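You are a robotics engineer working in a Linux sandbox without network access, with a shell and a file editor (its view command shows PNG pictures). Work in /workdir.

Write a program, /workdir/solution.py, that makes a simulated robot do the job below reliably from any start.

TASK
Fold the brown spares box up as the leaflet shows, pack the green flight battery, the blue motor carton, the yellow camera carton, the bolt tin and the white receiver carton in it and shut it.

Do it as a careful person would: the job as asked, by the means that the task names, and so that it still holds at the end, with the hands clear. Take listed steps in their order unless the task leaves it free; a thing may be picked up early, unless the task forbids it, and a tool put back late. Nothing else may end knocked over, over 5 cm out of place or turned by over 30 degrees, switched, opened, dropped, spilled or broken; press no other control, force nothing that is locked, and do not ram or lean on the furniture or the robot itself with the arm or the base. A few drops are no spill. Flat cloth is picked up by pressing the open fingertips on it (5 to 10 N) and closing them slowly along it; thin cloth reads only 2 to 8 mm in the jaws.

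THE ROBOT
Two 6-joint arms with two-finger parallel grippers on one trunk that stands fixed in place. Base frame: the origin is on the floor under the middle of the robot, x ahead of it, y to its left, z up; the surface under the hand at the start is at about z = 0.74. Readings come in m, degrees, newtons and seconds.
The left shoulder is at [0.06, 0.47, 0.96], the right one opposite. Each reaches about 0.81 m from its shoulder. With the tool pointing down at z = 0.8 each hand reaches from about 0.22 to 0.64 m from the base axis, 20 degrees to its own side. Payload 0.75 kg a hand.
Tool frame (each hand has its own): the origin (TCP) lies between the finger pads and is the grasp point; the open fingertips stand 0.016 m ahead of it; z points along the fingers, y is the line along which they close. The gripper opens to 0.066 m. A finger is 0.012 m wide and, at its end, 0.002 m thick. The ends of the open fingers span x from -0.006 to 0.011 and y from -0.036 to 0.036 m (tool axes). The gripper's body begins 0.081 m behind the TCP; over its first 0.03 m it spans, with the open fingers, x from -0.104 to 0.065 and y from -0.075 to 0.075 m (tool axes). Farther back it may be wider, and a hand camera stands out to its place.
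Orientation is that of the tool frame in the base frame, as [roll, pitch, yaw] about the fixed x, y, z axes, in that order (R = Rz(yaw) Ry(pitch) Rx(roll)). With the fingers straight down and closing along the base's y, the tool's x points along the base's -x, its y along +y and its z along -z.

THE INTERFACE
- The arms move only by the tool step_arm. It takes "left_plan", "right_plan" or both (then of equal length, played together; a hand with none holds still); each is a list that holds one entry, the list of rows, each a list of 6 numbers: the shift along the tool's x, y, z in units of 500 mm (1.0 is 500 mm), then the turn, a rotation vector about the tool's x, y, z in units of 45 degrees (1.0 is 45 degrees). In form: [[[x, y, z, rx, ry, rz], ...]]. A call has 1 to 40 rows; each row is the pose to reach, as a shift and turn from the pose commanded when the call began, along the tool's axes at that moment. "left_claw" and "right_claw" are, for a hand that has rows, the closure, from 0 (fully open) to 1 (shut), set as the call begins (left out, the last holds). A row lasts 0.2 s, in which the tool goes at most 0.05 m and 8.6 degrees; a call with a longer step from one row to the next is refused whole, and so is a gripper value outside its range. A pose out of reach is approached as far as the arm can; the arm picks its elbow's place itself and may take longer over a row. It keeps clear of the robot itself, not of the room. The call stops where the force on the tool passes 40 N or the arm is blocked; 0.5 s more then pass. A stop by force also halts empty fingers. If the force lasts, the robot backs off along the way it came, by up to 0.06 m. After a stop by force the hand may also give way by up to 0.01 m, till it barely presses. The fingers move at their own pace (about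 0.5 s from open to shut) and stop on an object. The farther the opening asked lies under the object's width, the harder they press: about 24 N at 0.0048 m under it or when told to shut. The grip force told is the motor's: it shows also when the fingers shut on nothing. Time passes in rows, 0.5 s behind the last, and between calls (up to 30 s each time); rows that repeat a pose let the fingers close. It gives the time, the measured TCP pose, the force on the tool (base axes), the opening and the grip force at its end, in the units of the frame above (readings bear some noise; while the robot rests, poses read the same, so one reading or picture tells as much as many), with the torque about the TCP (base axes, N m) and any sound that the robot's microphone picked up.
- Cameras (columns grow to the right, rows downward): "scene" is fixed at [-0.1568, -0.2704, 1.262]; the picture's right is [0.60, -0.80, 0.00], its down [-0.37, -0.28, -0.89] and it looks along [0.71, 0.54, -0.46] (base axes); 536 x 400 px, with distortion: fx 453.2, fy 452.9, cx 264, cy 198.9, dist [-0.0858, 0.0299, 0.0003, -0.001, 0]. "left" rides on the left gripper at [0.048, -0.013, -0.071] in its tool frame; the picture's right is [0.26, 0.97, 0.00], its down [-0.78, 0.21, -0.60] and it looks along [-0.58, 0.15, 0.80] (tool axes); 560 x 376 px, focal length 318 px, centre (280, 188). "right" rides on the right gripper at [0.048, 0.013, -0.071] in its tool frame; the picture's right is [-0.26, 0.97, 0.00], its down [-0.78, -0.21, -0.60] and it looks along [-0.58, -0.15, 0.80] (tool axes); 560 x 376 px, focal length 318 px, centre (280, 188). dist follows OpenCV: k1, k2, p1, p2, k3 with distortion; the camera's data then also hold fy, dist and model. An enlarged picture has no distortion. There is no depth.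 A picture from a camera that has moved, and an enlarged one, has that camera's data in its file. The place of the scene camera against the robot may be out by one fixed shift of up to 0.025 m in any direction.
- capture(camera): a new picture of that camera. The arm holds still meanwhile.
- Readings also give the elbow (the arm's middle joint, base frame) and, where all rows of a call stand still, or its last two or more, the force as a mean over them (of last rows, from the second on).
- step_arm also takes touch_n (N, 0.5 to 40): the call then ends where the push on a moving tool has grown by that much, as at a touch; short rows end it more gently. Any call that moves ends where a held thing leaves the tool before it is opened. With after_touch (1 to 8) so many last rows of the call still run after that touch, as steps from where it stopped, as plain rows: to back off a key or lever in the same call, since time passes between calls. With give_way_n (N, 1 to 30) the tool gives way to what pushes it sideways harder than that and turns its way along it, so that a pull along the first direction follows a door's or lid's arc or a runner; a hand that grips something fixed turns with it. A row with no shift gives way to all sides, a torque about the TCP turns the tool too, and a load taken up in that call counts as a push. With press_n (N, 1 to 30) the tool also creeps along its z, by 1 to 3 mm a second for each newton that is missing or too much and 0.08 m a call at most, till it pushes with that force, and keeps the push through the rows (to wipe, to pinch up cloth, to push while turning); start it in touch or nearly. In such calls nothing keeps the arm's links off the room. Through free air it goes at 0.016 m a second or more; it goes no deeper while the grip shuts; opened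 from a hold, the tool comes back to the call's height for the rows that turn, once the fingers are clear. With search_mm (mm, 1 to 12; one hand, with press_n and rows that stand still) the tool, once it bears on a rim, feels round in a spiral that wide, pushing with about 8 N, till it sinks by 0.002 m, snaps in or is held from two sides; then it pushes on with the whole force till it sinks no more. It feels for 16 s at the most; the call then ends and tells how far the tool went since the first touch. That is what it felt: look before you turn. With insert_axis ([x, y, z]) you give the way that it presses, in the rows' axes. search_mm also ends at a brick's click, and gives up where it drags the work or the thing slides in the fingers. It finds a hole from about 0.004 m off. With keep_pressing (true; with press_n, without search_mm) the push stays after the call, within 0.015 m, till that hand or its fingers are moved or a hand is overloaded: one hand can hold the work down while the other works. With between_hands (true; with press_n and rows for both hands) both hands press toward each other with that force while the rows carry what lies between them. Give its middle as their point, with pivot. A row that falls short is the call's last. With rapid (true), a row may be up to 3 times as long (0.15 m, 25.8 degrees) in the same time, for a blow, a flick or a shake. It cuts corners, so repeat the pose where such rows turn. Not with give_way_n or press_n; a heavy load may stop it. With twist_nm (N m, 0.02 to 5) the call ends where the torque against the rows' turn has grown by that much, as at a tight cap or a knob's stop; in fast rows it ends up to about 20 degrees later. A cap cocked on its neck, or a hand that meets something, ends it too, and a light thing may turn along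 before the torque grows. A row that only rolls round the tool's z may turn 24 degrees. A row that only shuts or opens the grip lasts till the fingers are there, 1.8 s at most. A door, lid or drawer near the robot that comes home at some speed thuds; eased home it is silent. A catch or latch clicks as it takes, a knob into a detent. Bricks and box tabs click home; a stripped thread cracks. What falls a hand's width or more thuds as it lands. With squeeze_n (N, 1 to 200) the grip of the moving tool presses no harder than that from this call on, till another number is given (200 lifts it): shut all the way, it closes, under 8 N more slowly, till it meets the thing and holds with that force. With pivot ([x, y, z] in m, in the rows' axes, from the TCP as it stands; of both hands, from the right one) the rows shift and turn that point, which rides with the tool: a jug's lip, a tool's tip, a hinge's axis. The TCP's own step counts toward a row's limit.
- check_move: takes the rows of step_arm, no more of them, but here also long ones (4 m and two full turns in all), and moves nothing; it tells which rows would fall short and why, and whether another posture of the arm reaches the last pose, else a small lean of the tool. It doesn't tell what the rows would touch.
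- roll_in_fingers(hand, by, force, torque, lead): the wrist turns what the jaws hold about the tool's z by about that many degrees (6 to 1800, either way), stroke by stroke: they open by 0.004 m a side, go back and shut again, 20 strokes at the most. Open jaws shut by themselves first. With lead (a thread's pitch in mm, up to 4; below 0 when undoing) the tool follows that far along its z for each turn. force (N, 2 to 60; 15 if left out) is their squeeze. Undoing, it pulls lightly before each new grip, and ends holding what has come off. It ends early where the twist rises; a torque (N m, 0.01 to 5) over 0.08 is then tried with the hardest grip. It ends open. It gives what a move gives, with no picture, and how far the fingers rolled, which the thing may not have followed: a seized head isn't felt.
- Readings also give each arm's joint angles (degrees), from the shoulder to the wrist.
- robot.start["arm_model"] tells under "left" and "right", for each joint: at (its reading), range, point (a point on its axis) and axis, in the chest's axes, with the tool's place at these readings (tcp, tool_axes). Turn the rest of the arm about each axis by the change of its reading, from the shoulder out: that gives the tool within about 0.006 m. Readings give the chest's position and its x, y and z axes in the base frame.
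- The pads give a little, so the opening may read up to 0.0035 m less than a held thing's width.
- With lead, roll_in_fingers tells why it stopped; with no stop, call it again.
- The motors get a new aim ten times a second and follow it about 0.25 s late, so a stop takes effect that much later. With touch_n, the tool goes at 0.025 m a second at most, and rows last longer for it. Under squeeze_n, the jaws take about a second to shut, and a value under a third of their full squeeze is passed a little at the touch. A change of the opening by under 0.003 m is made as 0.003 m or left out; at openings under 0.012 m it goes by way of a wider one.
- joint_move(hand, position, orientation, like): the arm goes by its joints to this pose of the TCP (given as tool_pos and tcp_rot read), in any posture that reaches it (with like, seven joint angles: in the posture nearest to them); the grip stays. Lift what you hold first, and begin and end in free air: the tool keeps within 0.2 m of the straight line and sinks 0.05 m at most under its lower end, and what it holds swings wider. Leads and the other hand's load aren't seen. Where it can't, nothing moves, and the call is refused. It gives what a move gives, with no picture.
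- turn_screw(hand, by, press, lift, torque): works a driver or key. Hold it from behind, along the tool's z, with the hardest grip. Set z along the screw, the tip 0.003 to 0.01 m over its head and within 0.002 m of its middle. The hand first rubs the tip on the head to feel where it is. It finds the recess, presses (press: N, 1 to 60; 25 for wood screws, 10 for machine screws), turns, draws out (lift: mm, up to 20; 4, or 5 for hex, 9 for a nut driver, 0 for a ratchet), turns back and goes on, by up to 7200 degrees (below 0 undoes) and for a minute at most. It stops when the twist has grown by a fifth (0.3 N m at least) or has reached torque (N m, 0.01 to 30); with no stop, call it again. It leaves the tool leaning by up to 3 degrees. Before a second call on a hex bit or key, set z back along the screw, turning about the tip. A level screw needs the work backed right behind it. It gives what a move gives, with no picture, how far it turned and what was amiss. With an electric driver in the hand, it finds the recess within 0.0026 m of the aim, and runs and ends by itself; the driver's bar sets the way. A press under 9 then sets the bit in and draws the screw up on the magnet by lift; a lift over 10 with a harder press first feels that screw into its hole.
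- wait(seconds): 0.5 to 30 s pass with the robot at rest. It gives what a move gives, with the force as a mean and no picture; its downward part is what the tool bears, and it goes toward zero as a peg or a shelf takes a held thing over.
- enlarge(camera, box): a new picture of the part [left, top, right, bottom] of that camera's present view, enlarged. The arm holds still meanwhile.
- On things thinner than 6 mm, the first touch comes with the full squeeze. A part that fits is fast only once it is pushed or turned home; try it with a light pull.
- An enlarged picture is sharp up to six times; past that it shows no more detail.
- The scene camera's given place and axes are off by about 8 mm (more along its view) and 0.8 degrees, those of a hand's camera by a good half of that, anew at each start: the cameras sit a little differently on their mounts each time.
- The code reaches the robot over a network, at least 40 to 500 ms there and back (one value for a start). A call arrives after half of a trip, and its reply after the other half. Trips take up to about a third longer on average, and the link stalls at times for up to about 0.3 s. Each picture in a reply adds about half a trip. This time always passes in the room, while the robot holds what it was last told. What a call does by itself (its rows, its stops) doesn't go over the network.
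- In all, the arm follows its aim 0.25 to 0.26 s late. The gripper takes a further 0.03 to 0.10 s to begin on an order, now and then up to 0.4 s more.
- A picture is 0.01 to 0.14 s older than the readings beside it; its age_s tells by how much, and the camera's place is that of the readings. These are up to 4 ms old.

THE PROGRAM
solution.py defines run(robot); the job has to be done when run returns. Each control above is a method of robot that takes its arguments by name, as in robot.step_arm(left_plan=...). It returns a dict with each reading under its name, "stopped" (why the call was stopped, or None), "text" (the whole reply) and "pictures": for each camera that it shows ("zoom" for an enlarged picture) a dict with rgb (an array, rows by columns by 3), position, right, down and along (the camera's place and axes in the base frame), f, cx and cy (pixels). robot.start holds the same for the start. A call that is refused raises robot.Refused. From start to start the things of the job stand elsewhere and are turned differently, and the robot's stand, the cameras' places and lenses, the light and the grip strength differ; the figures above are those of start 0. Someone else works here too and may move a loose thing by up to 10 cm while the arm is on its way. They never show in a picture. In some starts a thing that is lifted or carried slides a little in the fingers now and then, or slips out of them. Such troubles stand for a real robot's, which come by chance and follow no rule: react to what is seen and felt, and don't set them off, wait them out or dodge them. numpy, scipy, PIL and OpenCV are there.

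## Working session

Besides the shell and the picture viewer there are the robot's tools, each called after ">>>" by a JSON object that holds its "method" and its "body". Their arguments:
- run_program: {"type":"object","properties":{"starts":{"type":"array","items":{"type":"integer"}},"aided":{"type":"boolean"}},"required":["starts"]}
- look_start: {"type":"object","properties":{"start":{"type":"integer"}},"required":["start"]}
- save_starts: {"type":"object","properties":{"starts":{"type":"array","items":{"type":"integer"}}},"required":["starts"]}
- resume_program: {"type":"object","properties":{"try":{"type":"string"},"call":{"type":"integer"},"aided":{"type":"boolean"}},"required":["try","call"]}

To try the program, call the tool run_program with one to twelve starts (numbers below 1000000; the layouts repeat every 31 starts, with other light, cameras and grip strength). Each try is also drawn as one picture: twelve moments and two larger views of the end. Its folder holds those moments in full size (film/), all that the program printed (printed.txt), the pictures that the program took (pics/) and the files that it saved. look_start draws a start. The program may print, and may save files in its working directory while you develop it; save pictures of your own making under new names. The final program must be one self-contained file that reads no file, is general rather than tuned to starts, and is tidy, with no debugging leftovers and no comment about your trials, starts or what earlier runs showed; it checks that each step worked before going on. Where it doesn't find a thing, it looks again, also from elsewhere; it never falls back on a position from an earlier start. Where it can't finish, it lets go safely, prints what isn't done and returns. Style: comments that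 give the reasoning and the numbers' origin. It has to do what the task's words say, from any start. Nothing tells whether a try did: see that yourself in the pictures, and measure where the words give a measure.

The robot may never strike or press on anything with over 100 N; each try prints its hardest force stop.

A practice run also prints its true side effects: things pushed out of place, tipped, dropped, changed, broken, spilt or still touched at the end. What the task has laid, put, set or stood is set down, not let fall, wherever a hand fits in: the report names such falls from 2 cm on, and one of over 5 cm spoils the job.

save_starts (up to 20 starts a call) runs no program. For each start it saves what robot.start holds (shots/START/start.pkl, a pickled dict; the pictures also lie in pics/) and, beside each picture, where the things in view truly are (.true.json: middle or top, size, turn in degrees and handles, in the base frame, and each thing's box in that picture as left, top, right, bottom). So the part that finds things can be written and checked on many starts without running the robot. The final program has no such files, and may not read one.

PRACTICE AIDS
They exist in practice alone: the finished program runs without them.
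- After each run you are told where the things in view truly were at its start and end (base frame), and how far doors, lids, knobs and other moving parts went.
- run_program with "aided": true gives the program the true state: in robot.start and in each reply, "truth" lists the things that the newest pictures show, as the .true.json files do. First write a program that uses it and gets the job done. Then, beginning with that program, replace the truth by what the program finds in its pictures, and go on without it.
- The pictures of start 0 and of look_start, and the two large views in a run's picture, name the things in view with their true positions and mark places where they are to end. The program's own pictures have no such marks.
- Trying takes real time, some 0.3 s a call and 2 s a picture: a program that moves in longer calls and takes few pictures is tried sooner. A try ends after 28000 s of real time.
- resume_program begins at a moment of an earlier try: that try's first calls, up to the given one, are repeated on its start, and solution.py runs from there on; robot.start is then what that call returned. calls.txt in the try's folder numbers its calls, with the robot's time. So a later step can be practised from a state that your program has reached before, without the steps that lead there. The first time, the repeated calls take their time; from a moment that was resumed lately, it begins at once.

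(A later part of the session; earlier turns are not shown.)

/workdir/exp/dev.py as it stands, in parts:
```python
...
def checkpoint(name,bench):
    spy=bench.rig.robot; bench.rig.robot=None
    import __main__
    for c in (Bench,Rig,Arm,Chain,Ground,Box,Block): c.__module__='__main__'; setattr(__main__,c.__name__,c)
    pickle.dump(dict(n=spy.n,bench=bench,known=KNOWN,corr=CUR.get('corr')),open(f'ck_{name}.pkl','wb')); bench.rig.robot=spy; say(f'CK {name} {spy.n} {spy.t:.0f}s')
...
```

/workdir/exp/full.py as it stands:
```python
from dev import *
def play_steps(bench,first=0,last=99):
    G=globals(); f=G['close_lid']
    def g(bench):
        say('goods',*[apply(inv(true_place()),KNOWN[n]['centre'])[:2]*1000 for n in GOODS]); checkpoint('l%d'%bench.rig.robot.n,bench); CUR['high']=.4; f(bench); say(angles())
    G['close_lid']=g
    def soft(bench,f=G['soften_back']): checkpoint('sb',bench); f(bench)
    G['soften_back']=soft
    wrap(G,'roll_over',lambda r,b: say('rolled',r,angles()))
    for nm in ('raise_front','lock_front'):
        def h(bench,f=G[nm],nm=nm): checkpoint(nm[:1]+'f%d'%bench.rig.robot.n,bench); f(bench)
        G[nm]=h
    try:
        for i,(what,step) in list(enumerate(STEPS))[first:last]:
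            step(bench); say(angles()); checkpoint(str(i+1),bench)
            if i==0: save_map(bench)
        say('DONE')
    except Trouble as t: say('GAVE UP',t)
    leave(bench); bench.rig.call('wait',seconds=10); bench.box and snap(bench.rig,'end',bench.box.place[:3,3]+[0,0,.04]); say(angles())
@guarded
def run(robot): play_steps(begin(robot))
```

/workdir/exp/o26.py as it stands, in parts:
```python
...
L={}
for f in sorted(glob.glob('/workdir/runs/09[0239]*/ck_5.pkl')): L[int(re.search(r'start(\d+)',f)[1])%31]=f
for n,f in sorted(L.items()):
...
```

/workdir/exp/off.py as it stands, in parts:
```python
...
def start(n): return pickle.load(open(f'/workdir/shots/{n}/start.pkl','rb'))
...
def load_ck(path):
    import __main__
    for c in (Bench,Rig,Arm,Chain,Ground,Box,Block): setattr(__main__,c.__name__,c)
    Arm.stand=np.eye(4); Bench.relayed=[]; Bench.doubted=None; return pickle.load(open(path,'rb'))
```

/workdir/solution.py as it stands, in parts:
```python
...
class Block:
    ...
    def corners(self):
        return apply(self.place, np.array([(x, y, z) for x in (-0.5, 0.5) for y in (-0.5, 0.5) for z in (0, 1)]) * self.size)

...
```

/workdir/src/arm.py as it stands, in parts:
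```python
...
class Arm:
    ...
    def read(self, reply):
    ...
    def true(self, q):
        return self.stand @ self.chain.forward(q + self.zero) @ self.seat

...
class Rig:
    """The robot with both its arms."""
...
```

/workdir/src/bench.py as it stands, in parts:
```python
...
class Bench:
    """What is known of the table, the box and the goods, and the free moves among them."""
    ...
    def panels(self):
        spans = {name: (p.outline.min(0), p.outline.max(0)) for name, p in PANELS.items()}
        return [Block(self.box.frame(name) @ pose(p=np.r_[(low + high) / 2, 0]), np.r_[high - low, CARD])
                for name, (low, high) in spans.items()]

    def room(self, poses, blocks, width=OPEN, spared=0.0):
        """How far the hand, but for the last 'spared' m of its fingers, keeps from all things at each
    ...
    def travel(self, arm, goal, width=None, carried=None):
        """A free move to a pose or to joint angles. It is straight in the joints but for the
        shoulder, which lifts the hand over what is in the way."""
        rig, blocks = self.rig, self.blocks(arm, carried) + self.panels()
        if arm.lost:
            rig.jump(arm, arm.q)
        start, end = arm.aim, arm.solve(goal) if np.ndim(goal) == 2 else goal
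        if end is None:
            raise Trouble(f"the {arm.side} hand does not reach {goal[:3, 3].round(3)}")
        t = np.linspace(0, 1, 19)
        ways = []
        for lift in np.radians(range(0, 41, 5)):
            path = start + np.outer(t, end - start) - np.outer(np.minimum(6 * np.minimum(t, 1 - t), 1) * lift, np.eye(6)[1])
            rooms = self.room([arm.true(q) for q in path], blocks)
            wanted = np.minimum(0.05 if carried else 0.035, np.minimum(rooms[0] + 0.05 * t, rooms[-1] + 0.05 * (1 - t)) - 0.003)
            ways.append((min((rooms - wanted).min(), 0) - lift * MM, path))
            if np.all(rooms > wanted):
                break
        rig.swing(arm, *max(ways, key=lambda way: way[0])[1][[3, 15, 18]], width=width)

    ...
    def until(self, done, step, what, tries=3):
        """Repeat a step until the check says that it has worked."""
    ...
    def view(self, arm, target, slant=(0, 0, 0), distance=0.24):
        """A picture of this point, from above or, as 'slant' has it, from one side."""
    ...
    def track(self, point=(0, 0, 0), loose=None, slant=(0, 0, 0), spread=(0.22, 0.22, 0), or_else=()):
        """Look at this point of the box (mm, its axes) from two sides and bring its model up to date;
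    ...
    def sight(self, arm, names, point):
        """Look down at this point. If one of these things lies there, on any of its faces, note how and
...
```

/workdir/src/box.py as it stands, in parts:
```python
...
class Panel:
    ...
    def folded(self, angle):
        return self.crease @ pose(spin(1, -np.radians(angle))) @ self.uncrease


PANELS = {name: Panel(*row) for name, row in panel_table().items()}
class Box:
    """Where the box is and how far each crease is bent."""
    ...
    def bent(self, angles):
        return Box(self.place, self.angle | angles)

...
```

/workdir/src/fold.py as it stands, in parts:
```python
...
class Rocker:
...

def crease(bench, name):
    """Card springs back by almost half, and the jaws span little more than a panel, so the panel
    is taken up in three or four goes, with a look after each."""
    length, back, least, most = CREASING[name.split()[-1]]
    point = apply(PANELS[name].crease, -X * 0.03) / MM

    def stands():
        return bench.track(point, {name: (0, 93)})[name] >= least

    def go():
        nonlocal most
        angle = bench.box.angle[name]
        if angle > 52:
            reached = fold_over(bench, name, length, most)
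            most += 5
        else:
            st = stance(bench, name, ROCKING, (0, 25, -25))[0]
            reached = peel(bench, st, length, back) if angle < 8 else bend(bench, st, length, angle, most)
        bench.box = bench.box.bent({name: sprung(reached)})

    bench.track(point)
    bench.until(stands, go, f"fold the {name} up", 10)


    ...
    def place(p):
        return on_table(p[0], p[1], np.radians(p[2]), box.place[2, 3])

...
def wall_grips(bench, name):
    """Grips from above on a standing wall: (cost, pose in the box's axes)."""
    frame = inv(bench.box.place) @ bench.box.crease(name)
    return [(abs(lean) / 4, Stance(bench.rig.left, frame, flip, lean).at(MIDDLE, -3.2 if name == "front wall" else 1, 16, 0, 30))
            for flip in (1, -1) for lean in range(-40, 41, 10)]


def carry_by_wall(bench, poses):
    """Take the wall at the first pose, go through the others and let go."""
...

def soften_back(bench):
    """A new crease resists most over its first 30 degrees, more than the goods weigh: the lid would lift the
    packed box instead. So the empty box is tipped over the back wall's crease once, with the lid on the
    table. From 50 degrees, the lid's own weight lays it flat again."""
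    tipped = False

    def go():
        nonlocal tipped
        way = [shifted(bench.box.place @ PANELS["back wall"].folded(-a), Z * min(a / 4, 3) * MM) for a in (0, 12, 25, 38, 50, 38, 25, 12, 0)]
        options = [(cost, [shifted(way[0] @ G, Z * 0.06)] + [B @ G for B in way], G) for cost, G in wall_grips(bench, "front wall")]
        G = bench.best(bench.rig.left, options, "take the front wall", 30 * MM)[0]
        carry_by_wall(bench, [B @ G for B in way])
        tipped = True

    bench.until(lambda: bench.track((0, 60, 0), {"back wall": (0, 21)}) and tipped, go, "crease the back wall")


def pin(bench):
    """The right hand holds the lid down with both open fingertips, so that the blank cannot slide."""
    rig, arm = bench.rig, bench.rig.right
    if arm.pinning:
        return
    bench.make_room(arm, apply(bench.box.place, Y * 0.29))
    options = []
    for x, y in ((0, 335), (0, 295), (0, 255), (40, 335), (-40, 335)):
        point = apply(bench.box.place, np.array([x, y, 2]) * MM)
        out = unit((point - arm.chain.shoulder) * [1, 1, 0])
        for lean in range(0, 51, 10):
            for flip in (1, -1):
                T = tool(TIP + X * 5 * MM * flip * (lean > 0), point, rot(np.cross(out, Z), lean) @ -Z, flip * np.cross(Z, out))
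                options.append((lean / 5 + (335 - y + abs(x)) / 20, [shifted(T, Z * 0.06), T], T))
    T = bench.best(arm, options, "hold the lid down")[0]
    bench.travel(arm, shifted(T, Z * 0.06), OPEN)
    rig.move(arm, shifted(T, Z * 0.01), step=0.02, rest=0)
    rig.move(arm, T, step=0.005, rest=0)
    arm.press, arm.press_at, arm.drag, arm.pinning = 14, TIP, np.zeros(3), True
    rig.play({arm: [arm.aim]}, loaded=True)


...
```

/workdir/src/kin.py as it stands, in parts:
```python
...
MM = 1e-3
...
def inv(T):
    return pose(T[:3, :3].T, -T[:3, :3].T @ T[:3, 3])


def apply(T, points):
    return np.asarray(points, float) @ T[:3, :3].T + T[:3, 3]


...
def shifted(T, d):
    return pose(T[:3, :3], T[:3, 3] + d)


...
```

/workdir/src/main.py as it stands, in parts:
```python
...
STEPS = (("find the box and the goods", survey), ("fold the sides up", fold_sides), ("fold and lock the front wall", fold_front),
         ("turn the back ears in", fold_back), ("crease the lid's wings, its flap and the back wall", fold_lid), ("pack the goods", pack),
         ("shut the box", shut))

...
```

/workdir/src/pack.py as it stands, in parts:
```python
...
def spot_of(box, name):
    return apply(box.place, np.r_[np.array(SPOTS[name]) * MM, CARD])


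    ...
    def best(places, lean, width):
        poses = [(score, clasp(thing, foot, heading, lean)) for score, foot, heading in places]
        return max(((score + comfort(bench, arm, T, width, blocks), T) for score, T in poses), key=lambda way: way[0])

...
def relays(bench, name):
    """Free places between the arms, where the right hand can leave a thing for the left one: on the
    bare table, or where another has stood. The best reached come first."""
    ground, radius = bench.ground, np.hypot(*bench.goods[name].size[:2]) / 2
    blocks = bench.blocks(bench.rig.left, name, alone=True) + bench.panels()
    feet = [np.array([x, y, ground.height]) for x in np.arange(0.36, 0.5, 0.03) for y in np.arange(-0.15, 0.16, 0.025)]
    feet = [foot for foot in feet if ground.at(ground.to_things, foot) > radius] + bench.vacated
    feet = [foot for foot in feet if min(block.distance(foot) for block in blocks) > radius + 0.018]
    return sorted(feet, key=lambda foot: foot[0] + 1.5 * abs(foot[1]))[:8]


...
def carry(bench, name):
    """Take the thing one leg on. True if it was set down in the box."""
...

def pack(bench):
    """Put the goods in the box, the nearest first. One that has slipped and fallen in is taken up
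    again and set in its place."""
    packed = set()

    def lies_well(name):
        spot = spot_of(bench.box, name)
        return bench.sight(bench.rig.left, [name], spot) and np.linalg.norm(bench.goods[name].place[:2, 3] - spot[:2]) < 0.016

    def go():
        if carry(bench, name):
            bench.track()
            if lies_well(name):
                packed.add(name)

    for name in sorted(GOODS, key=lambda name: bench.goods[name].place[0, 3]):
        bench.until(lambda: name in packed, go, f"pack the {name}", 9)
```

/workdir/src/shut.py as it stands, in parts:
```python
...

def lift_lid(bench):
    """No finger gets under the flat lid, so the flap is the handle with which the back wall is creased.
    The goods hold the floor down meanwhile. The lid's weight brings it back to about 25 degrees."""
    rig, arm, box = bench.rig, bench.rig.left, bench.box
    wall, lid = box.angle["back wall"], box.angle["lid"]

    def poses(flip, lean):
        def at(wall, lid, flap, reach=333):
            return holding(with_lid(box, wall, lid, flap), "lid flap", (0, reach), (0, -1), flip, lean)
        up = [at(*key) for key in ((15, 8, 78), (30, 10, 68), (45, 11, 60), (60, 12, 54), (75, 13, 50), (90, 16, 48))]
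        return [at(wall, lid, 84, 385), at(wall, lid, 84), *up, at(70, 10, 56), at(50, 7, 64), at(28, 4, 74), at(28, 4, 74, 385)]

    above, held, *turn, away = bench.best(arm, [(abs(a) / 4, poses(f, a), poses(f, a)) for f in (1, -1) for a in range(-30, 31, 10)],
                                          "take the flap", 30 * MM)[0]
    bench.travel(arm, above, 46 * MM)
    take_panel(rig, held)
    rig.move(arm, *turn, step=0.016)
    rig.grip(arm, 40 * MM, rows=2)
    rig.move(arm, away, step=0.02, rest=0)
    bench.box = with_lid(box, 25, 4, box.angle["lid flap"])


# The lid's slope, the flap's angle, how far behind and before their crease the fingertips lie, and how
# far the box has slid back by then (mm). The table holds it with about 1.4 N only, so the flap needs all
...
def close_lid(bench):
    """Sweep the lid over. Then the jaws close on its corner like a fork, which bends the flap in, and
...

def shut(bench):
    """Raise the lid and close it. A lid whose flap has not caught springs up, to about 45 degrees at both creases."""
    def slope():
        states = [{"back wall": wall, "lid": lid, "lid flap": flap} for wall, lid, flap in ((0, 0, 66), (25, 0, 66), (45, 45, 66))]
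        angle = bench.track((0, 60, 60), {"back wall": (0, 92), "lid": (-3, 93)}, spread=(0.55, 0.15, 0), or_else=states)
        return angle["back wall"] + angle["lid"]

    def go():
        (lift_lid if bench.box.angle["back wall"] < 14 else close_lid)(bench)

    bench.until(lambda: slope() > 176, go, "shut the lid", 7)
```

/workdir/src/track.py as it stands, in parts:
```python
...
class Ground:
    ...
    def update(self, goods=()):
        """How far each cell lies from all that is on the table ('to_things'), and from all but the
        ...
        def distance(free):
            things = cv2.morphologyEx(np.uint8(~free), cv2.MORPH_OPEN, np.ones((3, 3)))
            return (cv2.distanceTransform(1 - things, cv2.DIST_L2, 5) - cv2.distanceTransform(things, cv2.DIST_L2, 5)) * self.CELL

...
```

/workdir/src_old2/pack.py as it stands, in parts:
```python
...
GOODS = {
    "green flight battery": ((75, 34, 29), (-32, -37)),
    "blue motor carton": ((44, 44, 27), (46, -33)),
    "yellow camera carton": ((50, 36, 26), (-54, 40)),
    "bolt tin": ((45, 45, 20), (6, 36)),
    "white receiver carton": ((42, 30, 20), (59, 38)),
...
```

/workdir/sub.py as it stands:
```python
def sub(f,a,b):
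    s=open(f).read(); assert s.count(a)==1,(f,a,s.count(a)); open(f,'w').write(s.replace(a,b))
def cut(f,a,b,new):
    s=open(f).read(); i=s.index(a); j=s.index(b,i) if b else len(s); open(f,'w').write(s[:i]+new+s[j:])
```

```bash
cd /workdir && cat src/track.py src/goods.py
```

```text
from box import *
# ---------------------------------------------------------------- finding the box

def colours(shot):
    """Brightness as a share of the table's, brownness beyond the table's, and tint (how far green
    lies under the mean of red and blue). The table is what is grey and not dark."""
    if "colours" not in shot:
        rgb = cv2.GaussianBlur(shot["rgb"].astype(np.float32), (3, 3), 0)
        light = rgb.sum(2)
        brown, tint = (rgb @ np.float32([[1, 1], [0, -2], [-1, 1]]) / (light[..., None] + 60)).transpose(2, 0, 1)
        grey = (np.abs(brown - 0.01) < 0.07) & (np.abs(tint) < 0.04) & (light > 200) & (shot["open"] > 0)
        level = np.percentile(brown[grey], 35) if grey.any() else 0.0
        grey &= np.abs(brown - level) < 0.02
        shot["colours"] = light / (np.median(light[grey]) if grey.any() else 350.0), brown - np.float32(level), tint
    return shot["colours"]


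def evidence(shot):
    """+1 where a picture shows card or wood, -1 where it shows something grey like the table, 0 at
    the robot and at all that has a colour. Under any lamp card is 0.13 browner than the table."""
    if "evidence" not in shot:
        light, brown, tint = colours(shot)
        known = (light > np.where(brown > 0.06, 0.25, 0.5)) & (np.abs(tint + 0.01) < 0.06) & (np.abs(brown - 0.08) < 0.14)
        shot["evidence"] = np.float32(np.clip((brown - 0.06) / 0.03, -1, 1) * known * shot["open"])
    return shot["evidence"]


class Ground:
    """The table from above, in cells of 5 mm."""

    CELL = 5 * MM
    LOW = np.array([0.1, -0.7])
    SHAPE = (160, 320)
    EDGE = 0.32  # the table's near edge lies before this x, wherever the robot stands

    def __init__(self, height):
        self.height = height
        self.points = np.dstack([np.indices(self.SHAPE).transpose(1, 2, 0) * self.CELL + self.LOW,
                                 np.full(self.SHAPE, height)])
        self.votes = np.zeros(self.SHAPE + (3,), np.float32)  # seen at all, as table, as wood

    def drape(self, shot, image):
        """An image of this camera, laid on the table; 0 where the camera does not look."""
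        points = apply(inv(shot["pose"]), self.points)
        uv = pixels(shot, points)
        seen = in_view(shot, uv) & (points[..., 2] > 0.6 * np.linalg.norm(points, axis=2))
        return (sample(image, uv).T * seen.T).T

    def find(self, box, shots, reach=np.inf, turn=180):
        """Slide and turn the box's outline, as each camera would see it, over the pictures: up to 'reach'
        and 'turn' degrees from its place. Returns its best place and the share of the outline and of a
        grey rim round it that fits there."""
        views = [(shot["pose"][:3, 3] - np.r_[box.place[:2, 3], self.height], np.float32(self.drape(shot, evidence(shot)))) for shot in shots]
        allowed = np.linalg.norm(self.points[..., :2] - box.place[:2, 3], axis=2) < reach
        slabs, rim, found = Box(np.eye(4), box.angle).slabs(), np.ones((11, 11)), []
        for heading in heading_of(box.place) + np.radians(range(-turn, turn + 1, 3)):
            fits = 0
            for eye, seen in views:
                inside = np.zeros((161, 161), np.uint8)
                for slab in slabs:
                    rays = slab @ spin(2, heading).T - eye
                    cells = (eye + rays * eye[2] / np.maximum(-rays[:, 2:], 0.03))[:, 1::-1] / self.CELL + 80
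                    cv2.fillConvexPoly(inside, cv2.convexHull(np.int32(cells * 16)), 1, shift=4)
                stencil = (2 * np.float32(inside) - cv2.dilate(inside, rim)) * (1 - 0.7 * np.float32(cv2.erode(inside, rim)))
                fits += cv2.filter2D(seen, -1, stencil / np.abs(stencil).sum(), borderType=cv2.BORDER_CONSTANT) * allowed
            found.append((fits.max() / len(shots), heading, np.unravel_index(fits.argmax(), fits.shape)))
        share, heading, cell = max(found)
        return pose(spin(2, heading), self.points[cell]), share

    def add(self, shot, box):
        """Count what a picture shows of each cell; the box hides what lies behind it."""
        light, brown, tint = colours(shot)
        grey = (np.abs(brown) < 0.035) & (np.abs(tint) < 0.035) & (np.abs(light - 0.95) < 0.42)
        shown = shot["open"] * (1 - cv2.dilate(painted(shot, box.slabs()), np.ones((7, 7))))
        self.votes += self.drape(shot, np.float32(np.dstack([shown, shown * grey, shown * (evidence(shot) > 0.5)])))

    def clear(self, box):
        """Under the box and just round it there is nothing else."""
        under = np.zeros(self.SHAPE, np.uint8)
        for slab in box.slabs():
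            cv2.fillConvexPoly(under, cv2.convexHull(np.int32((slab[:, :2] - self.LOW)[:, ::-1] / self.CELL + 0.5)), 1)
        self.votes[cv2.dilate(under, np.ones((5, 5))) > 0] = 99, 99, 0

    def update(self, goods=()):
        """How far each cell lies from all that is on the table ('to_things'), and from all but the
        goods and the board that they stand on ('to_tall'). What was not seen counts as a thing."""
        seen, grey, wood = self.votes.transpose(2, 0, 1)
        x = self.points[..., 0]
        bare = (grey > 0.45 * seen + 0.1) | (x < self.EDGE)
        under = np.zeros(self.SHAPE, bool)
        for thing in goods:
            under |= thing.distance(self.points) < 0.025
        parts = cv2.connectedComponents(np.uint8((wood > 0.45 * seen + 0.1) | under))[1]
        self.board = np.isin(parts, parts[under]) & ~bare

        def distance(free):
            things = cv2.morphologyEx(np.uint8(~free), cv2.MORPH_OPEN, np.ones((3, 3)))
            return (cv2.distanceTransform(1 - things, cv2.DIST_L2, 5) - cv2.distanceTransform(things, cv2.DIST_L2, 5)) * self.CELL

        self.to_things, self.to_tall = distance(bare), distance(bare | self.board)

    def at(self, cells, points):
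        i = np.clip(np.rint((points[..., :2] - self.LOW) / self.CELL).astype(int), 0, np.array(self.SHAPE) - 1)
        return cells[i[..., 0], i[..., 1]]


def outline_edges(box, shot, reach):
    """For each panel, the edges that the camera sees against the table. Of a cut edge's two
    corners, that one counts whose one face is turned to the camera and the other away."""
    cover, found, expected = np.float32(painted(shot, box.slabs())), {}, 0
    for name, panel in PANELS.items():
        view = inv(shot["pose"]) @ box.frame(name)
        eye, outward = inv(view)[:3, 3], np.cross(panel.along, Z)
        upper = (eye[2] > CARD / 2) != (((eye - panel.rim) * outward).sum(1) > 0)
        points, outward = panel.rim + np.outer(upper, Z) * CARD, outward + np.outer(2 * upper - 1, Z)
        uv, n = normals(shot, view, points, panel.along, outward)
        beyond = uv[:, None] + np.array([2.5, 6])[:, None] * n[:, None]
        free = (sample(cover, beyond).sum(1) == 0) & in_view(shot, uv, 8) & (apply(view, points)[:, 2] > 0.05)
        free &= sample(shot["open"], beyond).all(1)
        if free.any():
            found[name] = card_edges(shot, view, points[free], panel.along[free], outward[free], reach)
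            expected += (sample(evidence(shot), beyond[free])[:, 1] != 0).sum()
    return found, expected


def refit(box, shots, loose, search=True):
    """Fit the box's place and the creases {name: (least, most)} to pictures, with a 'search' over their
    whole range or from where they are; all other bent creases may give a little. Returns the share of
    its outline that the pictures bear out, and the box."""
    names, known = [name for name in PANELS if name in loose or box.angle[name]], box.angle
    views = [inv(shot["pose"]) for shot in shots]
    for reach in (26, 13, 6, 3):
        if search and reach in (26, 6):
            for name, (least, most) in loose.items():
                trials = [box.bent({name: a}) for a in np.arange(least, most + 1, 3.0)]
                box = max(trials, key=lambda b: sum(np.vdot(np.float32(painted(s, b.slabs())), evidence(s)) for s in shots)
                          - 3 * abs(b.angle[name] - box.angle[name]))
        found = [outline_edges(box, shot, reach) for shot in shots]
        prior = np.array([(box if name in loose else Box(box.place, known)).angle[name] for name in names])
        doubt = np.array([8 if name in loose else 1 for name in names])  # degrees, for the cost of a pixel

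        def moved(x):
            return Box(box.place @ on_table(x[0] * 0.01, x[1] * 0.01, x[2] * 0.07, 0), known | dict(zip(names, prior + doubt * x[3:])))

        def offsets(b):
            return np.concatenate([[]] + [e.misfit(view @ b.frame(name)) for view, (edges, _) in zip(views, found)
                                          for name, e in edges.items()])

        def misfit(x):
            scale = max(0.7, reach / 6)
            off = offsets(moved(x)) / scale
            return np.r_[x, scale * np.sign(off) * np.sqrt(np.log1p(off ** 2))]

        box = moved(least_squares(misfit, np.zeros(3 + len(names)), max_nfev=8, ftol=1e-3).x)
    return (np.abs(offsets(box)) < 1.6).sum() / max(sum(expected for _, expected in found), 60), box
from track import *
# ---------------------------------------------------------------- finding the goods

class Block:
    """Something box-shaped that stands on its 'place'."""

    def __init__(self, place, size):
        self.place, self.size = place, np.array(size, float)

    def corners(self):
        return apply(self.place, np.array([(x, y, z) for x in (-0.5, 0.5) for y in (-0.5, 0.5) for z in (0, 1)]) * self.size)

    def distance(self, points):
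        d = np.abs(apply(inv(self.place), points) - self.size * Z / 2) - self.size / 2
        return np.linalg.norm(np.maximum(d, 0), axis=-1) + np.minimum(d.max(-1), 0)


# Length, width and height (mm) as pictures show them, and the paint: the range of its hue (degrees)
# and its least saturation at both ends of that; None for white or bare metal. Glare turns the
# yellow pale and greenish, while card and wood stay below hue 45.
TIN = "bolt tin"
GOODS = {
    "green flight battery": ((75, 34, 29), (95, 158, 0.22, 0.22)),
    "blue motor carton": ((44, 44, 27), (205, 248, 0.42, 0.42)),
    "yellow camera carton": ((50, 36, 26), (42, 68, 0.53, 0.2)),
    TIN: ((45, 45, 20), None),
    "white receiver carton": ((42, 30, 20), None),
}
BOARD = 6 * MM  # thickness of the wooden board that they come on


def is_round(name, size):
    return name == TIN and size[0] == size[1]


def paints(shot, hue):
    """Masks of where a picture has this hue. For None, of where it is grey and brighter than the table, as the
    tops of the tin (1.3 to 1.5 times) and of the white carton (1.6) are; two, since the light is uneven."""
    if hue is None:
        light, brown, tint = colours(shot)
        return [(light > least) & (np.abs(brown) < 0.05) & (np.abs(tint) < 0.06) for least in (1.16, 1.42)]
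    h, s, v = cv2.split(cv2.cvtColor(np.float32(cv2.GaussianBlur(shot["rgb"], (3, 3), 0)), cv2.COLOR_RGB2HSV))
    return [(h > hue[0]) & (h < hue[1]) & (s > np.interp(h, hue[:2], hue[2:])) & (v > 50)]


def without(shot, things):
    """The picture with these things masked."""
    return shot | {"open": shot["open"] * (1 - cv2.dilate(painted(shot, [thing.corners() for thing in things]), np.ones((5, 5))))}


def match(shot, name, size, foot, around, reach, cell, headings):
    """Lay the picture on a level plane through the thing and slide its outline over that, up to
    'reach' from 'around'. A coloured thing shows its sides too, a bright one only its top.
    Returns the share of the outline that is filled, less that of a rim round it, and the place."""
    hue, half = GOODS[name][1], int(0.07 / cell)
    steps = np.arange(-int(reach / cell) - half, int(reach / cell) + half + 1) * cell
    level = foot + size[2] * (1 if hue is None else 0.5)
    plane = np.dstack(np.meshgrid(around[0] + steps, around[1] + steps, level, indexing="ij"))
    points = apply(inv(shot["pose"]), plane)
    uv = pixels(shot, points)
    seen = in_view(shot, uv) & (points[..., 2] > 0.05)

    def disc(diameter):
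        return cv2.getStructuringElement(cv2.MORPH_ELLIPSE, (int(diameter / cell) | 1,) * 2)

    def laid(mask):
        """The print leaves holes and notches in the paint; the hull of each small patch is free of them."""
        image = sample(np.float32(mask * shot["open"]), uv) * seen
        image = cv2.morphologyEx(np.uint8(image > 0.4), cv2.MORPH_CLOSE, disc(0.008))
        for patch in cv2.findContours(image, cv2.RETR_EXTERNAL, cv2.CHAIN_APPROX_SIMPLE)[0]:
            if cv2.minEnclosingCircle(patch)[1] * cell < 0.06:
                cv2.fillConvexPoly(image, cv2.convexHull(patch), 1)
        return np.float32(image)

    images = [laid(mask) for mask in paints(shot, hue)]
    eye = shot["pose"][:3, 3] - np.r_[around[:2], level]
    circle = is_round(name, size)
    angles = np.radians(range(0, 360, 10) if circle else range(45, 360, 90))
    outline = np.c_[np.cos(angles), np.sin(angles)] * size[:2] / (2 if circle else np.sqrt(2))
    found = []
    for heading in headings[:1] if circle else headings:
        corners = outline @ spin(2, heading)[:2, :2].T
        shown = [eye[:2] + (corners - eye[:2]) * eye[2] / (eye[2] - k * (foot + size[2] - level)) for k in (-1, 1)]
        cells = np.vstack(shown)[:, ::-1] / cell + half
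        inside = cv2.fillConvexPoly(np.zeros((2 * half + 1,) * 2, np.uint8), cv2.convexHull(np.int32(cells * 16)), 1, shift=4)
        rim = cv2.dilate(inside, disc(0.014)) - inside
        stencil = np.float32(inside / inside.sum() - rim / rim.sum())
        fits = np.max([cv2.matchTemplate(image, stencil, cv2.TM_CCORR) for image in images], axis=0)
        found.append((fits.max(), heading, np.unravel_index(fits.argmax(), fits.shape)))
    share, heading, (i, j) = max(found)
    return share, on_table(*plane[i + half, j + half, :2], heading, foot)


def spot(shot, name, size, table, around, reach):
    """How well the thing fits anywhere within 'reach' of 'around', and the thing as it lies there."""
    _, place = match(shot, name, size, table, around, reach, 3 * MM, np.radians(range(0, 180, 15)))
    angles = np.radians(range(0, 360, 10))
    ring = apply(place, np.c_[np.cos(angles), np.sin(angles), 0 * angles] * (size / 2 + 0.012))
    foot = table + BOARD * ((sample(evidence(shot), pixels(shot, apply(inv(shot["pose"]), ring))[None]) > 0.5).mean() > 0.3)
    share, place = match(shot, name, size, foot, place[:3, 3], 0.012, MM, np.radians(range(0, 180, 3)))
    for other, (its_size, hue) in GOODS.items():  # the tin and the white carton differ in shape only
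        if hue == GOODS[name][1] and other != name:
            if match(shot, other, np.array(its_size) * MM, foot, place[:3, 3], 0.008, MM, np.radians(range(0, 180, 6)))[0] > share:
                return 0.0, None
    return share, Block(place, size)
```

```bash
cd /workdir && cp -r src src_100 && cat > e1.py <<'E'
from sub import *
import re
f='src/fold.py'
t=open(f).read()
a=t.index('def soften_back'); b=t.index('def pin(bench)')
t=t[:a]+'''def back_wall(bench):
    """Look at the open box and return how far its back wall is up."""
    return bench.track((0, 60, 0), {"back wall": (0, 36)})["back wall"]


def raise_back(bench):
    """A pull on the lid would only lift the empty box. So the box is tipped over the back wall's crease,
    with the lid on the table, till the wall meets the back ears. Nothing holds the wall there before
    the lid is shut: the crease's spring and the lid's weight bring it back to about 25 degrees."""
    def go():
        angles = 90 - np.abs(np.arange(-90, 91, 15))
        way = [shifted(bench.box.place @ PANELS["back wall"].folded(-a), Z * min(a / 4, 3) * MM) for a in angles]
        options = [(cost, [shifted(way[0] @ G, Z * 0.06)] + [B @ G for B in way], G) for cost, G in wall_grips(bench, "front wall")]
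        G = bench.best(bench.rig.left, options, "take the front wall", 30 * MM)[0]
        carry_by_wall(bench, [B @ G for B in way])
        bench.box = bench.box.bent({"back wall": 25})

    bench.until(lambda: back_wall(bench) > 16, go, "raise the back wall")


'''+t[b:]
open(f,'w').write(t)

f='src/pack.py'
t=open(f).read()
a=t.index('def pack(bench)')
t=t[:a]+'''def pack(bench):
    """Put the goods in the box. One that has slipped and fallen in is taken up again and set in
    its place; one that has fallen on the lid presses that down, so the box is looked at each time."""
    set_down = False

    def is_packed():
        back_wall(bench)
        spot = spot_of(bench.box, name)
        return set_down and bench.sight(bench.rig.left, [name], spot) and np.linalg.norm(bench.goods[name].place[:2, 3] - spot[:2]) < 0.016

    def go():
        nonlocal set_down
        set_down = False
        set_down = carry(bench, name)

    for name in GOODS:
        bench.until(is_packed, go, f"pack the {name}", 9)
'''
open(f,'w').write(t)

f='src/shut.py'
t=open(f).read()
a=t.index('def lift_lid'); b=t.index("# The lid's slope")
t=t[:a]+t[b:]
a=t.index('def shut(bench)')
t=t[:a]+'''def shut(bench):
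    """A lid whose flap has not caught springs up, to about 45 degrees at both creases."""
    def is_shut():
        states = [{"back wall": wall, "lid": lid, "lid flap": 66} for wall, lid in ((25, 0), (45, 45))]
        angle = bench.track((0, 60, 60), {"back wall": (0, 92), "lid": (-3, 93)}, spread=(0.55, 0.15, 0), or_else=states)
        return angle["back wall"] + angle["lid"] > 176

    if not is_shut():
        bench.until(is_shut, lambda: close_lid(bench), "shut the lid", 6)
'''
open(f,'w').write(t)
sub('src/main.py','''        crease(bench, name)
    soften_back(bench)
''','''        crease(bench, name)
''')
sub('src/main.py','''("crease the lid's wings, its flap and the back wall", fold_lid), ("pack the goods", pack),
         ("shut the box", shut))''','''("crease the lid's wings and its flap", fold_lid), ("raise the back wall", raise_back),
         ("pack the goods", pack), ("shut the box", shut))''')
sub('exp/full.py','''    def soft(bench,f=G['soften_back']): checkpoint('sb',bench); f(bench)
    G['soften_back']=soft
''','')
E
PYTHONPATH=. python3 e1.py; grep -n "soften\|lift_lid" src/*.py; for s in 58 50 31; do grep -B12 -A3 "CK l[0-9]" runs/099_start$s/log.txt | grep -E "fit|goods" | cut -c1-150; done; grep -h "BW [0-9]*/" runs/099*/log.txt | grep " L " | cut -c1-100 | head -30
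```

```text
  767 1693s fit 0.99 e 0,1,0.5 @424,421,177
  780 1732s fit 1.06*4 e -0,1,0.5 @423,423,177 BW 27/28 L 1/-0
goods [25.3 33.4] [-47.5  26.6] [ -5.1 -37.3] [ 53.8 -32.2] [-59.  -40.1]
  813 1805s fit 0.98*4 e 0,-1,0.6 @422,398,177 BW 85/88 L 93/93
  845 1697s fit 0.96 e 1,2,-0.4 @412,386,173
  858 1731s fit 1.12*4 e 0,1,-0.0 @413,387,173 BW 27/27 L -0/-0
goods [26.5 35. ] [-47.4  30.2] [ -3.2 -36.5] [ 54.5 -30.5] [-57.3 -38.2]
  891 1798s fit 1.00*4 e 1,1,-0.6 @407,359,173 BW 88/88 L 91/93
  860 1596s fit 0.89 e 0,0,-0.2 @417,438,177
  873 1629s fit 1.07*4 e -0,1,-0.1 @417,444,177 BW 22/22 L 8/8
goods [29.2 34.6] [-44.6  29.7] [ -1.1 -36.1] [ 54.6 -29.2] [-56.1 -38. ]
  906 1690s fit 0.99*5 e -1,2,-0.1 @415,422,177 BW 89/88 L 89/93
  873 1629s fit 1.07*4 e -0,1,-0.1 @417,444,177 BW 22/22 L 8/8
  906 1690s fit 0.99*5 e -1,2,-0.1 @415,422,177 BW 89/88 L 89/93
  831 1701s fit 1.11*4 e -0,1,0.8 @420,430,177 BW 23/23 L 4/4
  864 1769s fit 0.98*5 e -0,5,0.6 @418,407,176 BW 93/88 L 85/93
  860 1560s fit 1.03*4 e 1,-0,-0.1 @410,388,174 BW 26/24 L -0/2
  893 1621s fit 1.01*5 e 1,-0,0.3 @407,365,173 BW 88/88 L 90/92
  835 1831s fit 1.01*4 e -2,0,-0.1 @420,397,173 BW 25/24 L -1/-1
  868 1904s fit 0.96*5 e -2,-1,-0.2 @417,371,173 BW 87/88 L 91/93
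  858 1731s fit 1.12*4 e 0,1,-0.0 @413,387,173 BW 27/27 L -0/-0
  891 1798s fit 1.00*4 e 1,1,-0.6 @407,359,173 BW 88/88 L 91/93
  859 1756s fit 1.08*4 e -1,0,0.0 @416,442,177 BW 23/23 L 6/7
  890 1819s fit 0.98*4 e -2,-3,-0.3 @416,420,177 BW 83/87 L 91/87
  899 1843s fit 0.97*4 e -2,-4,-0.2 @416,420,177 BW 83/88 L 95/92
  852 1938s fit 0.97*4 e -2,1,-0.3 @416,365,173 BW 25/24 L 5/6
  885 2012s fit 0.95*4 e -2,0,-0.4 @413,349,173 BW 87/88 L 98/93
  833 1735s fit 1.03*4 e -0,1,-0.4 @411,350,173 BW 24/24 L 6/6
  866 1802s fit 0.98*4 e 0,-0,0.2 @407,324,173 BW 87/88 L 91/93
  780 1732s fit 1.06*4 e -0,1,0.5 @423,423,177 BW 27/28 L 1/-0
  813 1805s fit 0.98*4 e 0,-1,0.6 @422,398,177 BW 85/88 L 93/93
  840 1559s fit 1.08*4 e 0,1,0.6 @427,428,177 BW 24/23 L 6/7
  873 1623s fit 0.97*4 e -0,1,0.3 @425,402,176 BW 87/88 L 91/92
  846 1859s fit 1.15*4 e 0,1,-0.2 @421,439,178 BW 23/23 L -1/-1?
  879 1932s fit 1.01*4 e 1,1,-0.3 @419,413,178 BW 88/88 L 90/92
```

```bash
cd /workdir/exp && cat > o27.py <<'E'
# dry run of raise_back / pack / shut with an ideal robot; clearance of hand and carried thing from the panels
from off import *
import re, main as M, pack as P, bench as B
from main import *
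L={}
for f in sorted(glob.glob('/workdir/runs/09[0239]*/ck_5.pkl')): L[int(re.search(r'start(\d+)',f)[1])%31]=f
S={}
def play(self,paths,width=None,loaded=False,rest=1,**k):
    b=S['b']
    for a,p in paths.items():
        who=sys._getframe(1).f_code.co_name
        if who=='swing':
            Ts=[a.true(q) for q in p]; r=b.room(Ts,b.panels()).min(); S['hand']=min(S['hand'],r)
            if S.get('held'):
                name,G=S['held']; t=b.goods[name]; c=apply(inv(t.place),t.corners())
                pts=np.vstack([apply(T@G,c) for T in Ts]); S['thing']=min(S['thing'],min(x.distance(pts).min() for x in b.panels())); S['high']=max(S['high'],pts[:,2].max()-.74)
        a.aim=a.q=p[-1]
    for a,w in (width or {}).items(): a.width=w if w>0 else S.get('w',.008)
Rig.play=play; Rig.jump=lambda s,a,q:(setattr(a,'aim',q),setattr(a,'q',q)); Rig.look=lambda s,a=None:None
def track(s,point=(0,0,0),loose=None,slant=(0,0,0),spread=(.22,.22,0),or_else=()):
    for k in (-1,1): s.view(s.rig.left,apply(s.box.place,np.array(point)*MM),s.box.place[:3,:3]@(slant+k*np.array(spread)),.32)
    return s.box.angle
Bench.track=track
def sight(s,arm,names,point): s.view(arm,np.r_[point[:2],s.ground.height+.025],(0,0,0),.2); return names[0]
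Bench.sight=sight
P.without=lambda *a:None; P.match=lambda shot,name,*a:(1,S['b'].goods[name].place)
pu,pd=P.pick_up,P.put_down
def pick(b,name,arm,T,w): S['w']=w-.001; pu(b,name,arm,T,w); S['held']=name,inv(T)@b.goods[name].place
def put(b,*a): pd(b,*a); S['held']=None; S['w']=.008
P.pick_up,P.put_down=pick,put
for n in map(int,sys.argv[1:]):
    b=S['b']=load_ck(L[n])['bench']; b.box=Box(b.box.place,b.box.angle).bent({'back wall':0,'lid':0}); b.relayed=[]; b.vacated=[]
    for a in b.rig.arms: a.q=a.aim
    S.update(hand=1,thing=1,high=0)
    try:
        for st in (raise_back,pack,shut):
            st(b); print(n,st.__name__,*[f"{k} {S[k]*1000:.0f}" for k in ('hand','thing','high')],flush=True); S.update(hand=1,thing=1,high=0)
    except Trouble as t: print(n,'TROUBLE',t)
E
(timeout 500 python3 o27.py 22 24 7 4 > o27a.txt 2>&1 &); timeout 500 python3 o27.py 26 23 19 29; sleep 3; cat o27a.txt
```

```text
26 raise_back hand 20 thing 1000 high 0
26 pack hand 13 thing 15 high 234
26 shut hand 42 thing 1000 high 0
23 raise_back hand 30 thing 1000 high 0
23 pack hand 25 thing 19 high 260
23 shut hand 43 thing 1000 high 0
19 raise_back hand 29 thing 1000 high 0
19 pack hand 27 thing 34 high 261
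19 shut hand 41 thing 1000 high 0
29 raise_back hand 36 thing 1000 high 0
29 pack hand 22 thing 36 high 262
29 shut hand 41 thing 1000 high 0
22 raise_back hand 20 thing 1000 high 0
22 pack hand 8 thing 0 high 261
22 shut hand 43 thing 1000 high 0
24 raise_back hand 15 thing 1000 high 0
24 pack hand 26 thing 21 high 258
24 shut hand 43 thing 1000 high 0
7 raise_back hand 25 thing 1000 high 0
7 pack hand 22 thing 35 high 260
7 shut hand 43 thing 1000 high 0
4 raise_back hand 37 thing 1000 high 0
4 pack hand 29 thing 33 high 263
4 shut hand 42 thing 1000 high 0
```

```bash
cd /workdir/exp && sed -e "s/^def put(b,\*a): pd(b,\*a);/def put(b,*a): t=b.goods[a[0]]; pd(b,*a); print('  ',a[0],a[1].side,t.place[:3,3]*1000,*[f'{k} {S[k]*1000:.0f}' for k in ('hand','thing','high')]); S.update(hand=1,thing=1,high=0);/" o27.py > o28.py; timeout 500 python3 o28.py 22 26; ls ../runs/09*start12/ck_5.pkl ../runs/09*start74/ck_5.pkl 2>&1
```

```text
22 raise_back hand 20 thing 1000 high 0
   green flight battery right [ 484.   -274.    745.97] hand 37 thing 7 high 114
   green flight battery left [390.    -0.   739.97] hand 10 thing 0 high 261
   blue motor carton right [ 354.   -281.    745.97] hand 37 thing 21 high 112
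   blue motor carton left [390.    -0.   739.97] hand 10 thing 9 high 257
   yellow camera carton right [ 425.   -323.    745.97] hand 37 thing 19 high 111
   yellow camera carton left [390.    -0.   739.97] hand 10 thing 7 high 257
   bolt tin right [ 550.   -318.    745.97] hand 37 thing 21 high 105
   bolt tin left [390.    -0.   739.97] hand 8 thing 9 high 254
   white receiver carton right [ 588.   -250.    745.97] hand 37 thing 23 high 105
   white receiver carton left [390.     0.   739.97] hand 8 thing 12 high 250
22 pack hand 38 thing 1000 high 0
22 shut hand 43 thing 1000 high 0
26 raise_back hand 20 thing 1000 high 0
   green flight battery right [ 486.   -306.    745.84] hand 37 thing 39 high 114
   green flight battery left [360.   -25.   739.84] hand 16 thing 16 high 215
   blue motor carton right [ 357.   -283.    745.84] hand 35 thing 54 high 113
   blue motor carton left [360.   -25.   739.84] hand 13 thing 29 high 234
   yellow camera carton right [ 419.   -338.    745.84] hand 30 thing 52 high 111
   yellow camera carton left [360.   -25.   739.84] hand 15 thing 15 high 210
   bolt tin right [ 543.   -356.    745.84] hand 33 thing 54 high 105
   bolt tin left [360.   -25.   739.84] hand 14 thing 15 high 205
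   white receiver carton right [ 593.   -295.    745.84] hand 33 thing 56 high 105
   white receiver carton left [360.   -25.   739.84] hand 14 thing 20 high 202
26 pack hand 38 thing 1000 high 0
26 shut hand 42 thing 1000 high 0
ls: cannot access '../runs/09*start12/ck_5.pkl': No such file or directory
ls: cannot access '../runs/09*start74/ck_5.pkl': No such file or directory
```

```bash
cd /workdir && cat > e1.py <<'E'
from sub import *
f='src/bench.py'
sub(f,'''        shoulder, which lifts the hand over what is in the way."""''','''        shoulder, which lifts the hand over what is in the way. A carried thing sticks out
        from the fingers, so it goes up first and comes down last."""''')
sub(f,'''        ways = []
        for lift in np.radians(range(0, 41, 5)):
            path = start + np.outer(t, end - start) - np.outer(np.minimum(6 * np.minimum(t, 1 - t), 1) * lift, np.eye(6)[1])
            rooms = self.room([arm.true(q) for q in path], blocks)
            wanted = np.minimum(0.05 if carried else 0.035, np.minimum(rooms[0] + 0.05 * t, rooms[-1] + 0.05 * (1 - t)) - 0.003)
''','''        on, most, gain = (np.clip(1.5 * t - 0.25, 0, 1), 0.045, 0.25) if carried else (t, 0.035, 0.05)
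        ways = []
        for lift in np.radians(range(0, 41, 5)):
            path = start + np.outer(on, end - start) - np.outer(np.minimum(6 * np.minimum(t, 1 - t), 1) * lift, np.eye(6)[1])
            rooms = self.room([arm.true(q) for q in path], blocks)
            wanted = np.minimum(most, np.minimum(rooms[0] + gain * on, rooms[-1] + gain * (1 - on)) - 0.003)
''')
f='src/pack.py'
sub(f,'''    bare table, or where another has stood. The best reached come first."""''','''    bare table, or where another has stood, and not under the lid. The best reached come first."""''')
sub(f,'''if min(block.distance(foot) for block in blocks) > radius + 0.018]''','''if min(block.distance(foot + np.outer([0, 0.05, 0.1], Z)).min() for block in blocks) > radius + 0.022]''')
E
PYTHONPATH=. python3 e1.py; cd exp; (timeout 500 python3 o28.py 24 23 4 > o27a.txt 2>&1 &); timeout 500 python3 o28.py 22 26 29; sleep 4; cat o27a.txt
```

```text
22 raise_back hand 20 thing 1000 high 0
   green flight battery right [ 484.   -274.    745.97] hand 49 thing 60 high 114
   green flight battery left [360.   -50.   739.97] hand 22 thing 45 high 269
   blue motor carton right [ 354.   -281.    745.97] hand 58 thing 99 high 112
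   blue motor carton left [360.   -75.   739.97] hand 28 thing 37 high 212
   yellow camera carton right [ 425.   -323.    745.97] hand 46 thing 72 high 111
   yellow camera carton left [360.   -50.   739.97] hand 22 thing 37 high 213
   bolt tin right [ 550.   -318.    745.97] hand 31 thing 43 high 155
   bolt tin left [360.   -25.   739.97] hand 11 thing 40 high 256
   white receiver carton right [ 588.   -250.    745.97] hand 31 thing 49 high 154
   white receiver carton right [360.   -25.   739.97] hand 11 thing 48 high 147
   white receiver carton left [360.   -25.   739.97] hand 10 thing 39 high 251
22 pack hand 38 thing 1000 high 0
22 shut hand 43 thing 1000 high 0
26 raise_back hand 20 thing 1000 high 0
   green flight battery right [ 486.   -306.    745.84] hand 51 thing 89 high 114
   green flight battery left [360.   -75.   739.84] hand 32 thing 45 high 271
   blue motor carton right [ 357.   -283.    745.84] hand 44 thing 104 high 112
   blue motor carton left [360.   -75.   739.84] hand 32 thing 38 high 213
   yellow camera carton right [ 419.   -338.    745.84] hand 30 thing 70 high 159
   yellow camera carton left [360.   -50.   739.84] hand 25 thing 38 high 214
   bolt tin right [ 543.   -356.    745.84] hand 33 thing 47 high 155
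   bolt tin left [360.   -25.   739.84] hand 14 thing 36 high 256
   white receiver carton right [ 593.   -295.    745.84] hand 33 thing 50 high 154
   white receiver carton left [360.   -25.   739.84] hand 14 thing 39 high 253
26 pack hand 38 thing 1000 high 0
26 shut hand 42 thing 1000 high 0
29 raise_back hand 36 thing 1000 high 0
   green flight battery left [473.   -61.   745.98] hand 22 thing 45 high 287
   blue motor carton left [343.   -74.   745.98] hand 52 thing 43 high 219
   yellow camera carton right [ 417.   -110.    745.98] hand 40 thing 79 high 111
   yellow camera carton left [360.    25.   739.98] hand 42 thing 47 high 248
   bolt tin right [542.   -95.   745.98] hand 41 thing 82 high 105
   bolt tin left [360.    25.   739.98] hand 29 thing 36 high 242
   white receiver carton right [574.   -23.   745.98] hand 42 thing 103 high 105
   white receiver carton left [360.    -0.   739.98] hand 31 thing 39 high 245
29 pack hand 38 thing 1000 high 0
29 shut hand 41 thing 1000 high 0
24 raise_back hand 15 thing 1000 high 0
   green flight battery right [ 400.  -265.   746.4] hand 42 thing 30 high 115
   green flight battery left [360.    0.  740.4] hand 26 thing 35 high 259
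   blue motor carton right [ 529.  -283.   746.4] hand 41 thing 44 high 112
   blue motor carton left [360.    0.  740.4] hand 26 thing 45 high 255
   yellow camera carton right [ 467.  -227.   746.4] hand 40 thing 42 high 111
   yellow camera carton left [360.   -0.  740.4] hand 26 thing 47 high 254
   bolt tin right [ 340.  -212.   746.4] hand 40 thing 43 high 107
   bolt tin left [360.    0.  740.4] hand 26 thing 40 high 249
   white receiver carton right [ 293.  -270.   746.4] hand 40 thing 46 high 112
   white receiver carton left [360.    0.  740.4] hand 26 thing 39 high 246
24 pack hand 38 thing 1000 high 0
24 shut hand 43 thing 1000 high 0
23 raise_back hand 30 thing 1000 high 0
   green flight battery right [ 520.   -233.    746.31] hand 42 thing 50 high 114
   green flight battery left [360.    -0.   740.31] hand 26 thing 45 high 260
   blue motor carton right [ 396.   -190.    746.31] hand 41 thing 65 high 112
   blue motor carton left [360.    -0.   740.31] hand 26 thing 45 high 254
   yellow camera carton right [ 449.   -254.    746.31] hand 39 thing 62 high 111
   yellow camera carton left [360.     0.   740.31] hand 25 thing 48 high 254
   bolt tin right [ 569.   -293.    746.31] hand 38 thing 64 high 105
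   bolt tin left [360.     0.   740.31] hand 25 thing 40 high 249
   white receiver carton right [ 626.   -239.    746.31] hand 43 thing 66 high 105
   white receiver carton left [360.     0.   740.31] hand 25 thing 39 high 246
23 pack hand 38 thing 1000 high 0
23 shut hand 43 thing 1000 high 0
4 raise_back hand 37 thing 1000 high 0
   green flight battery right [486.   -79.   745.31] hand 64 thing 57 high 113
   green flight battery left [360.    50.   739.31] hand 36 thing 45 high 246
   blue motor carton left [357.   -54.   745.31] hand 48 thing 44 high 270
   yellow camera carton right [ 419.   -110.    745.31] hand 45 thing 94 high 110
   yellow camera carton left [360.    25.   739.31] hand 38 thing 47 high 247
   bolt tin right [ 543.   -131.    745.31] hand 40 thing 97 high 104
   bolt tin left [360.    25.   739.31] hand 29 thing 39 high 242
   white receiver carton right [593.   -70.   745.31] hand 41 thing 98 high 105
   white receiver carton left [360.    25.   739.31] hand 29 thing 39 high 239
4 pack hand 38 thing 1000 high 0
4 shut hand 42 thing 1000 high 0
```

```bash
cd /workdir; ./b exp/full.py; python3 -c "import ast;ast.parse(open('solution.py').read())"
```

```text
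(no output)
```

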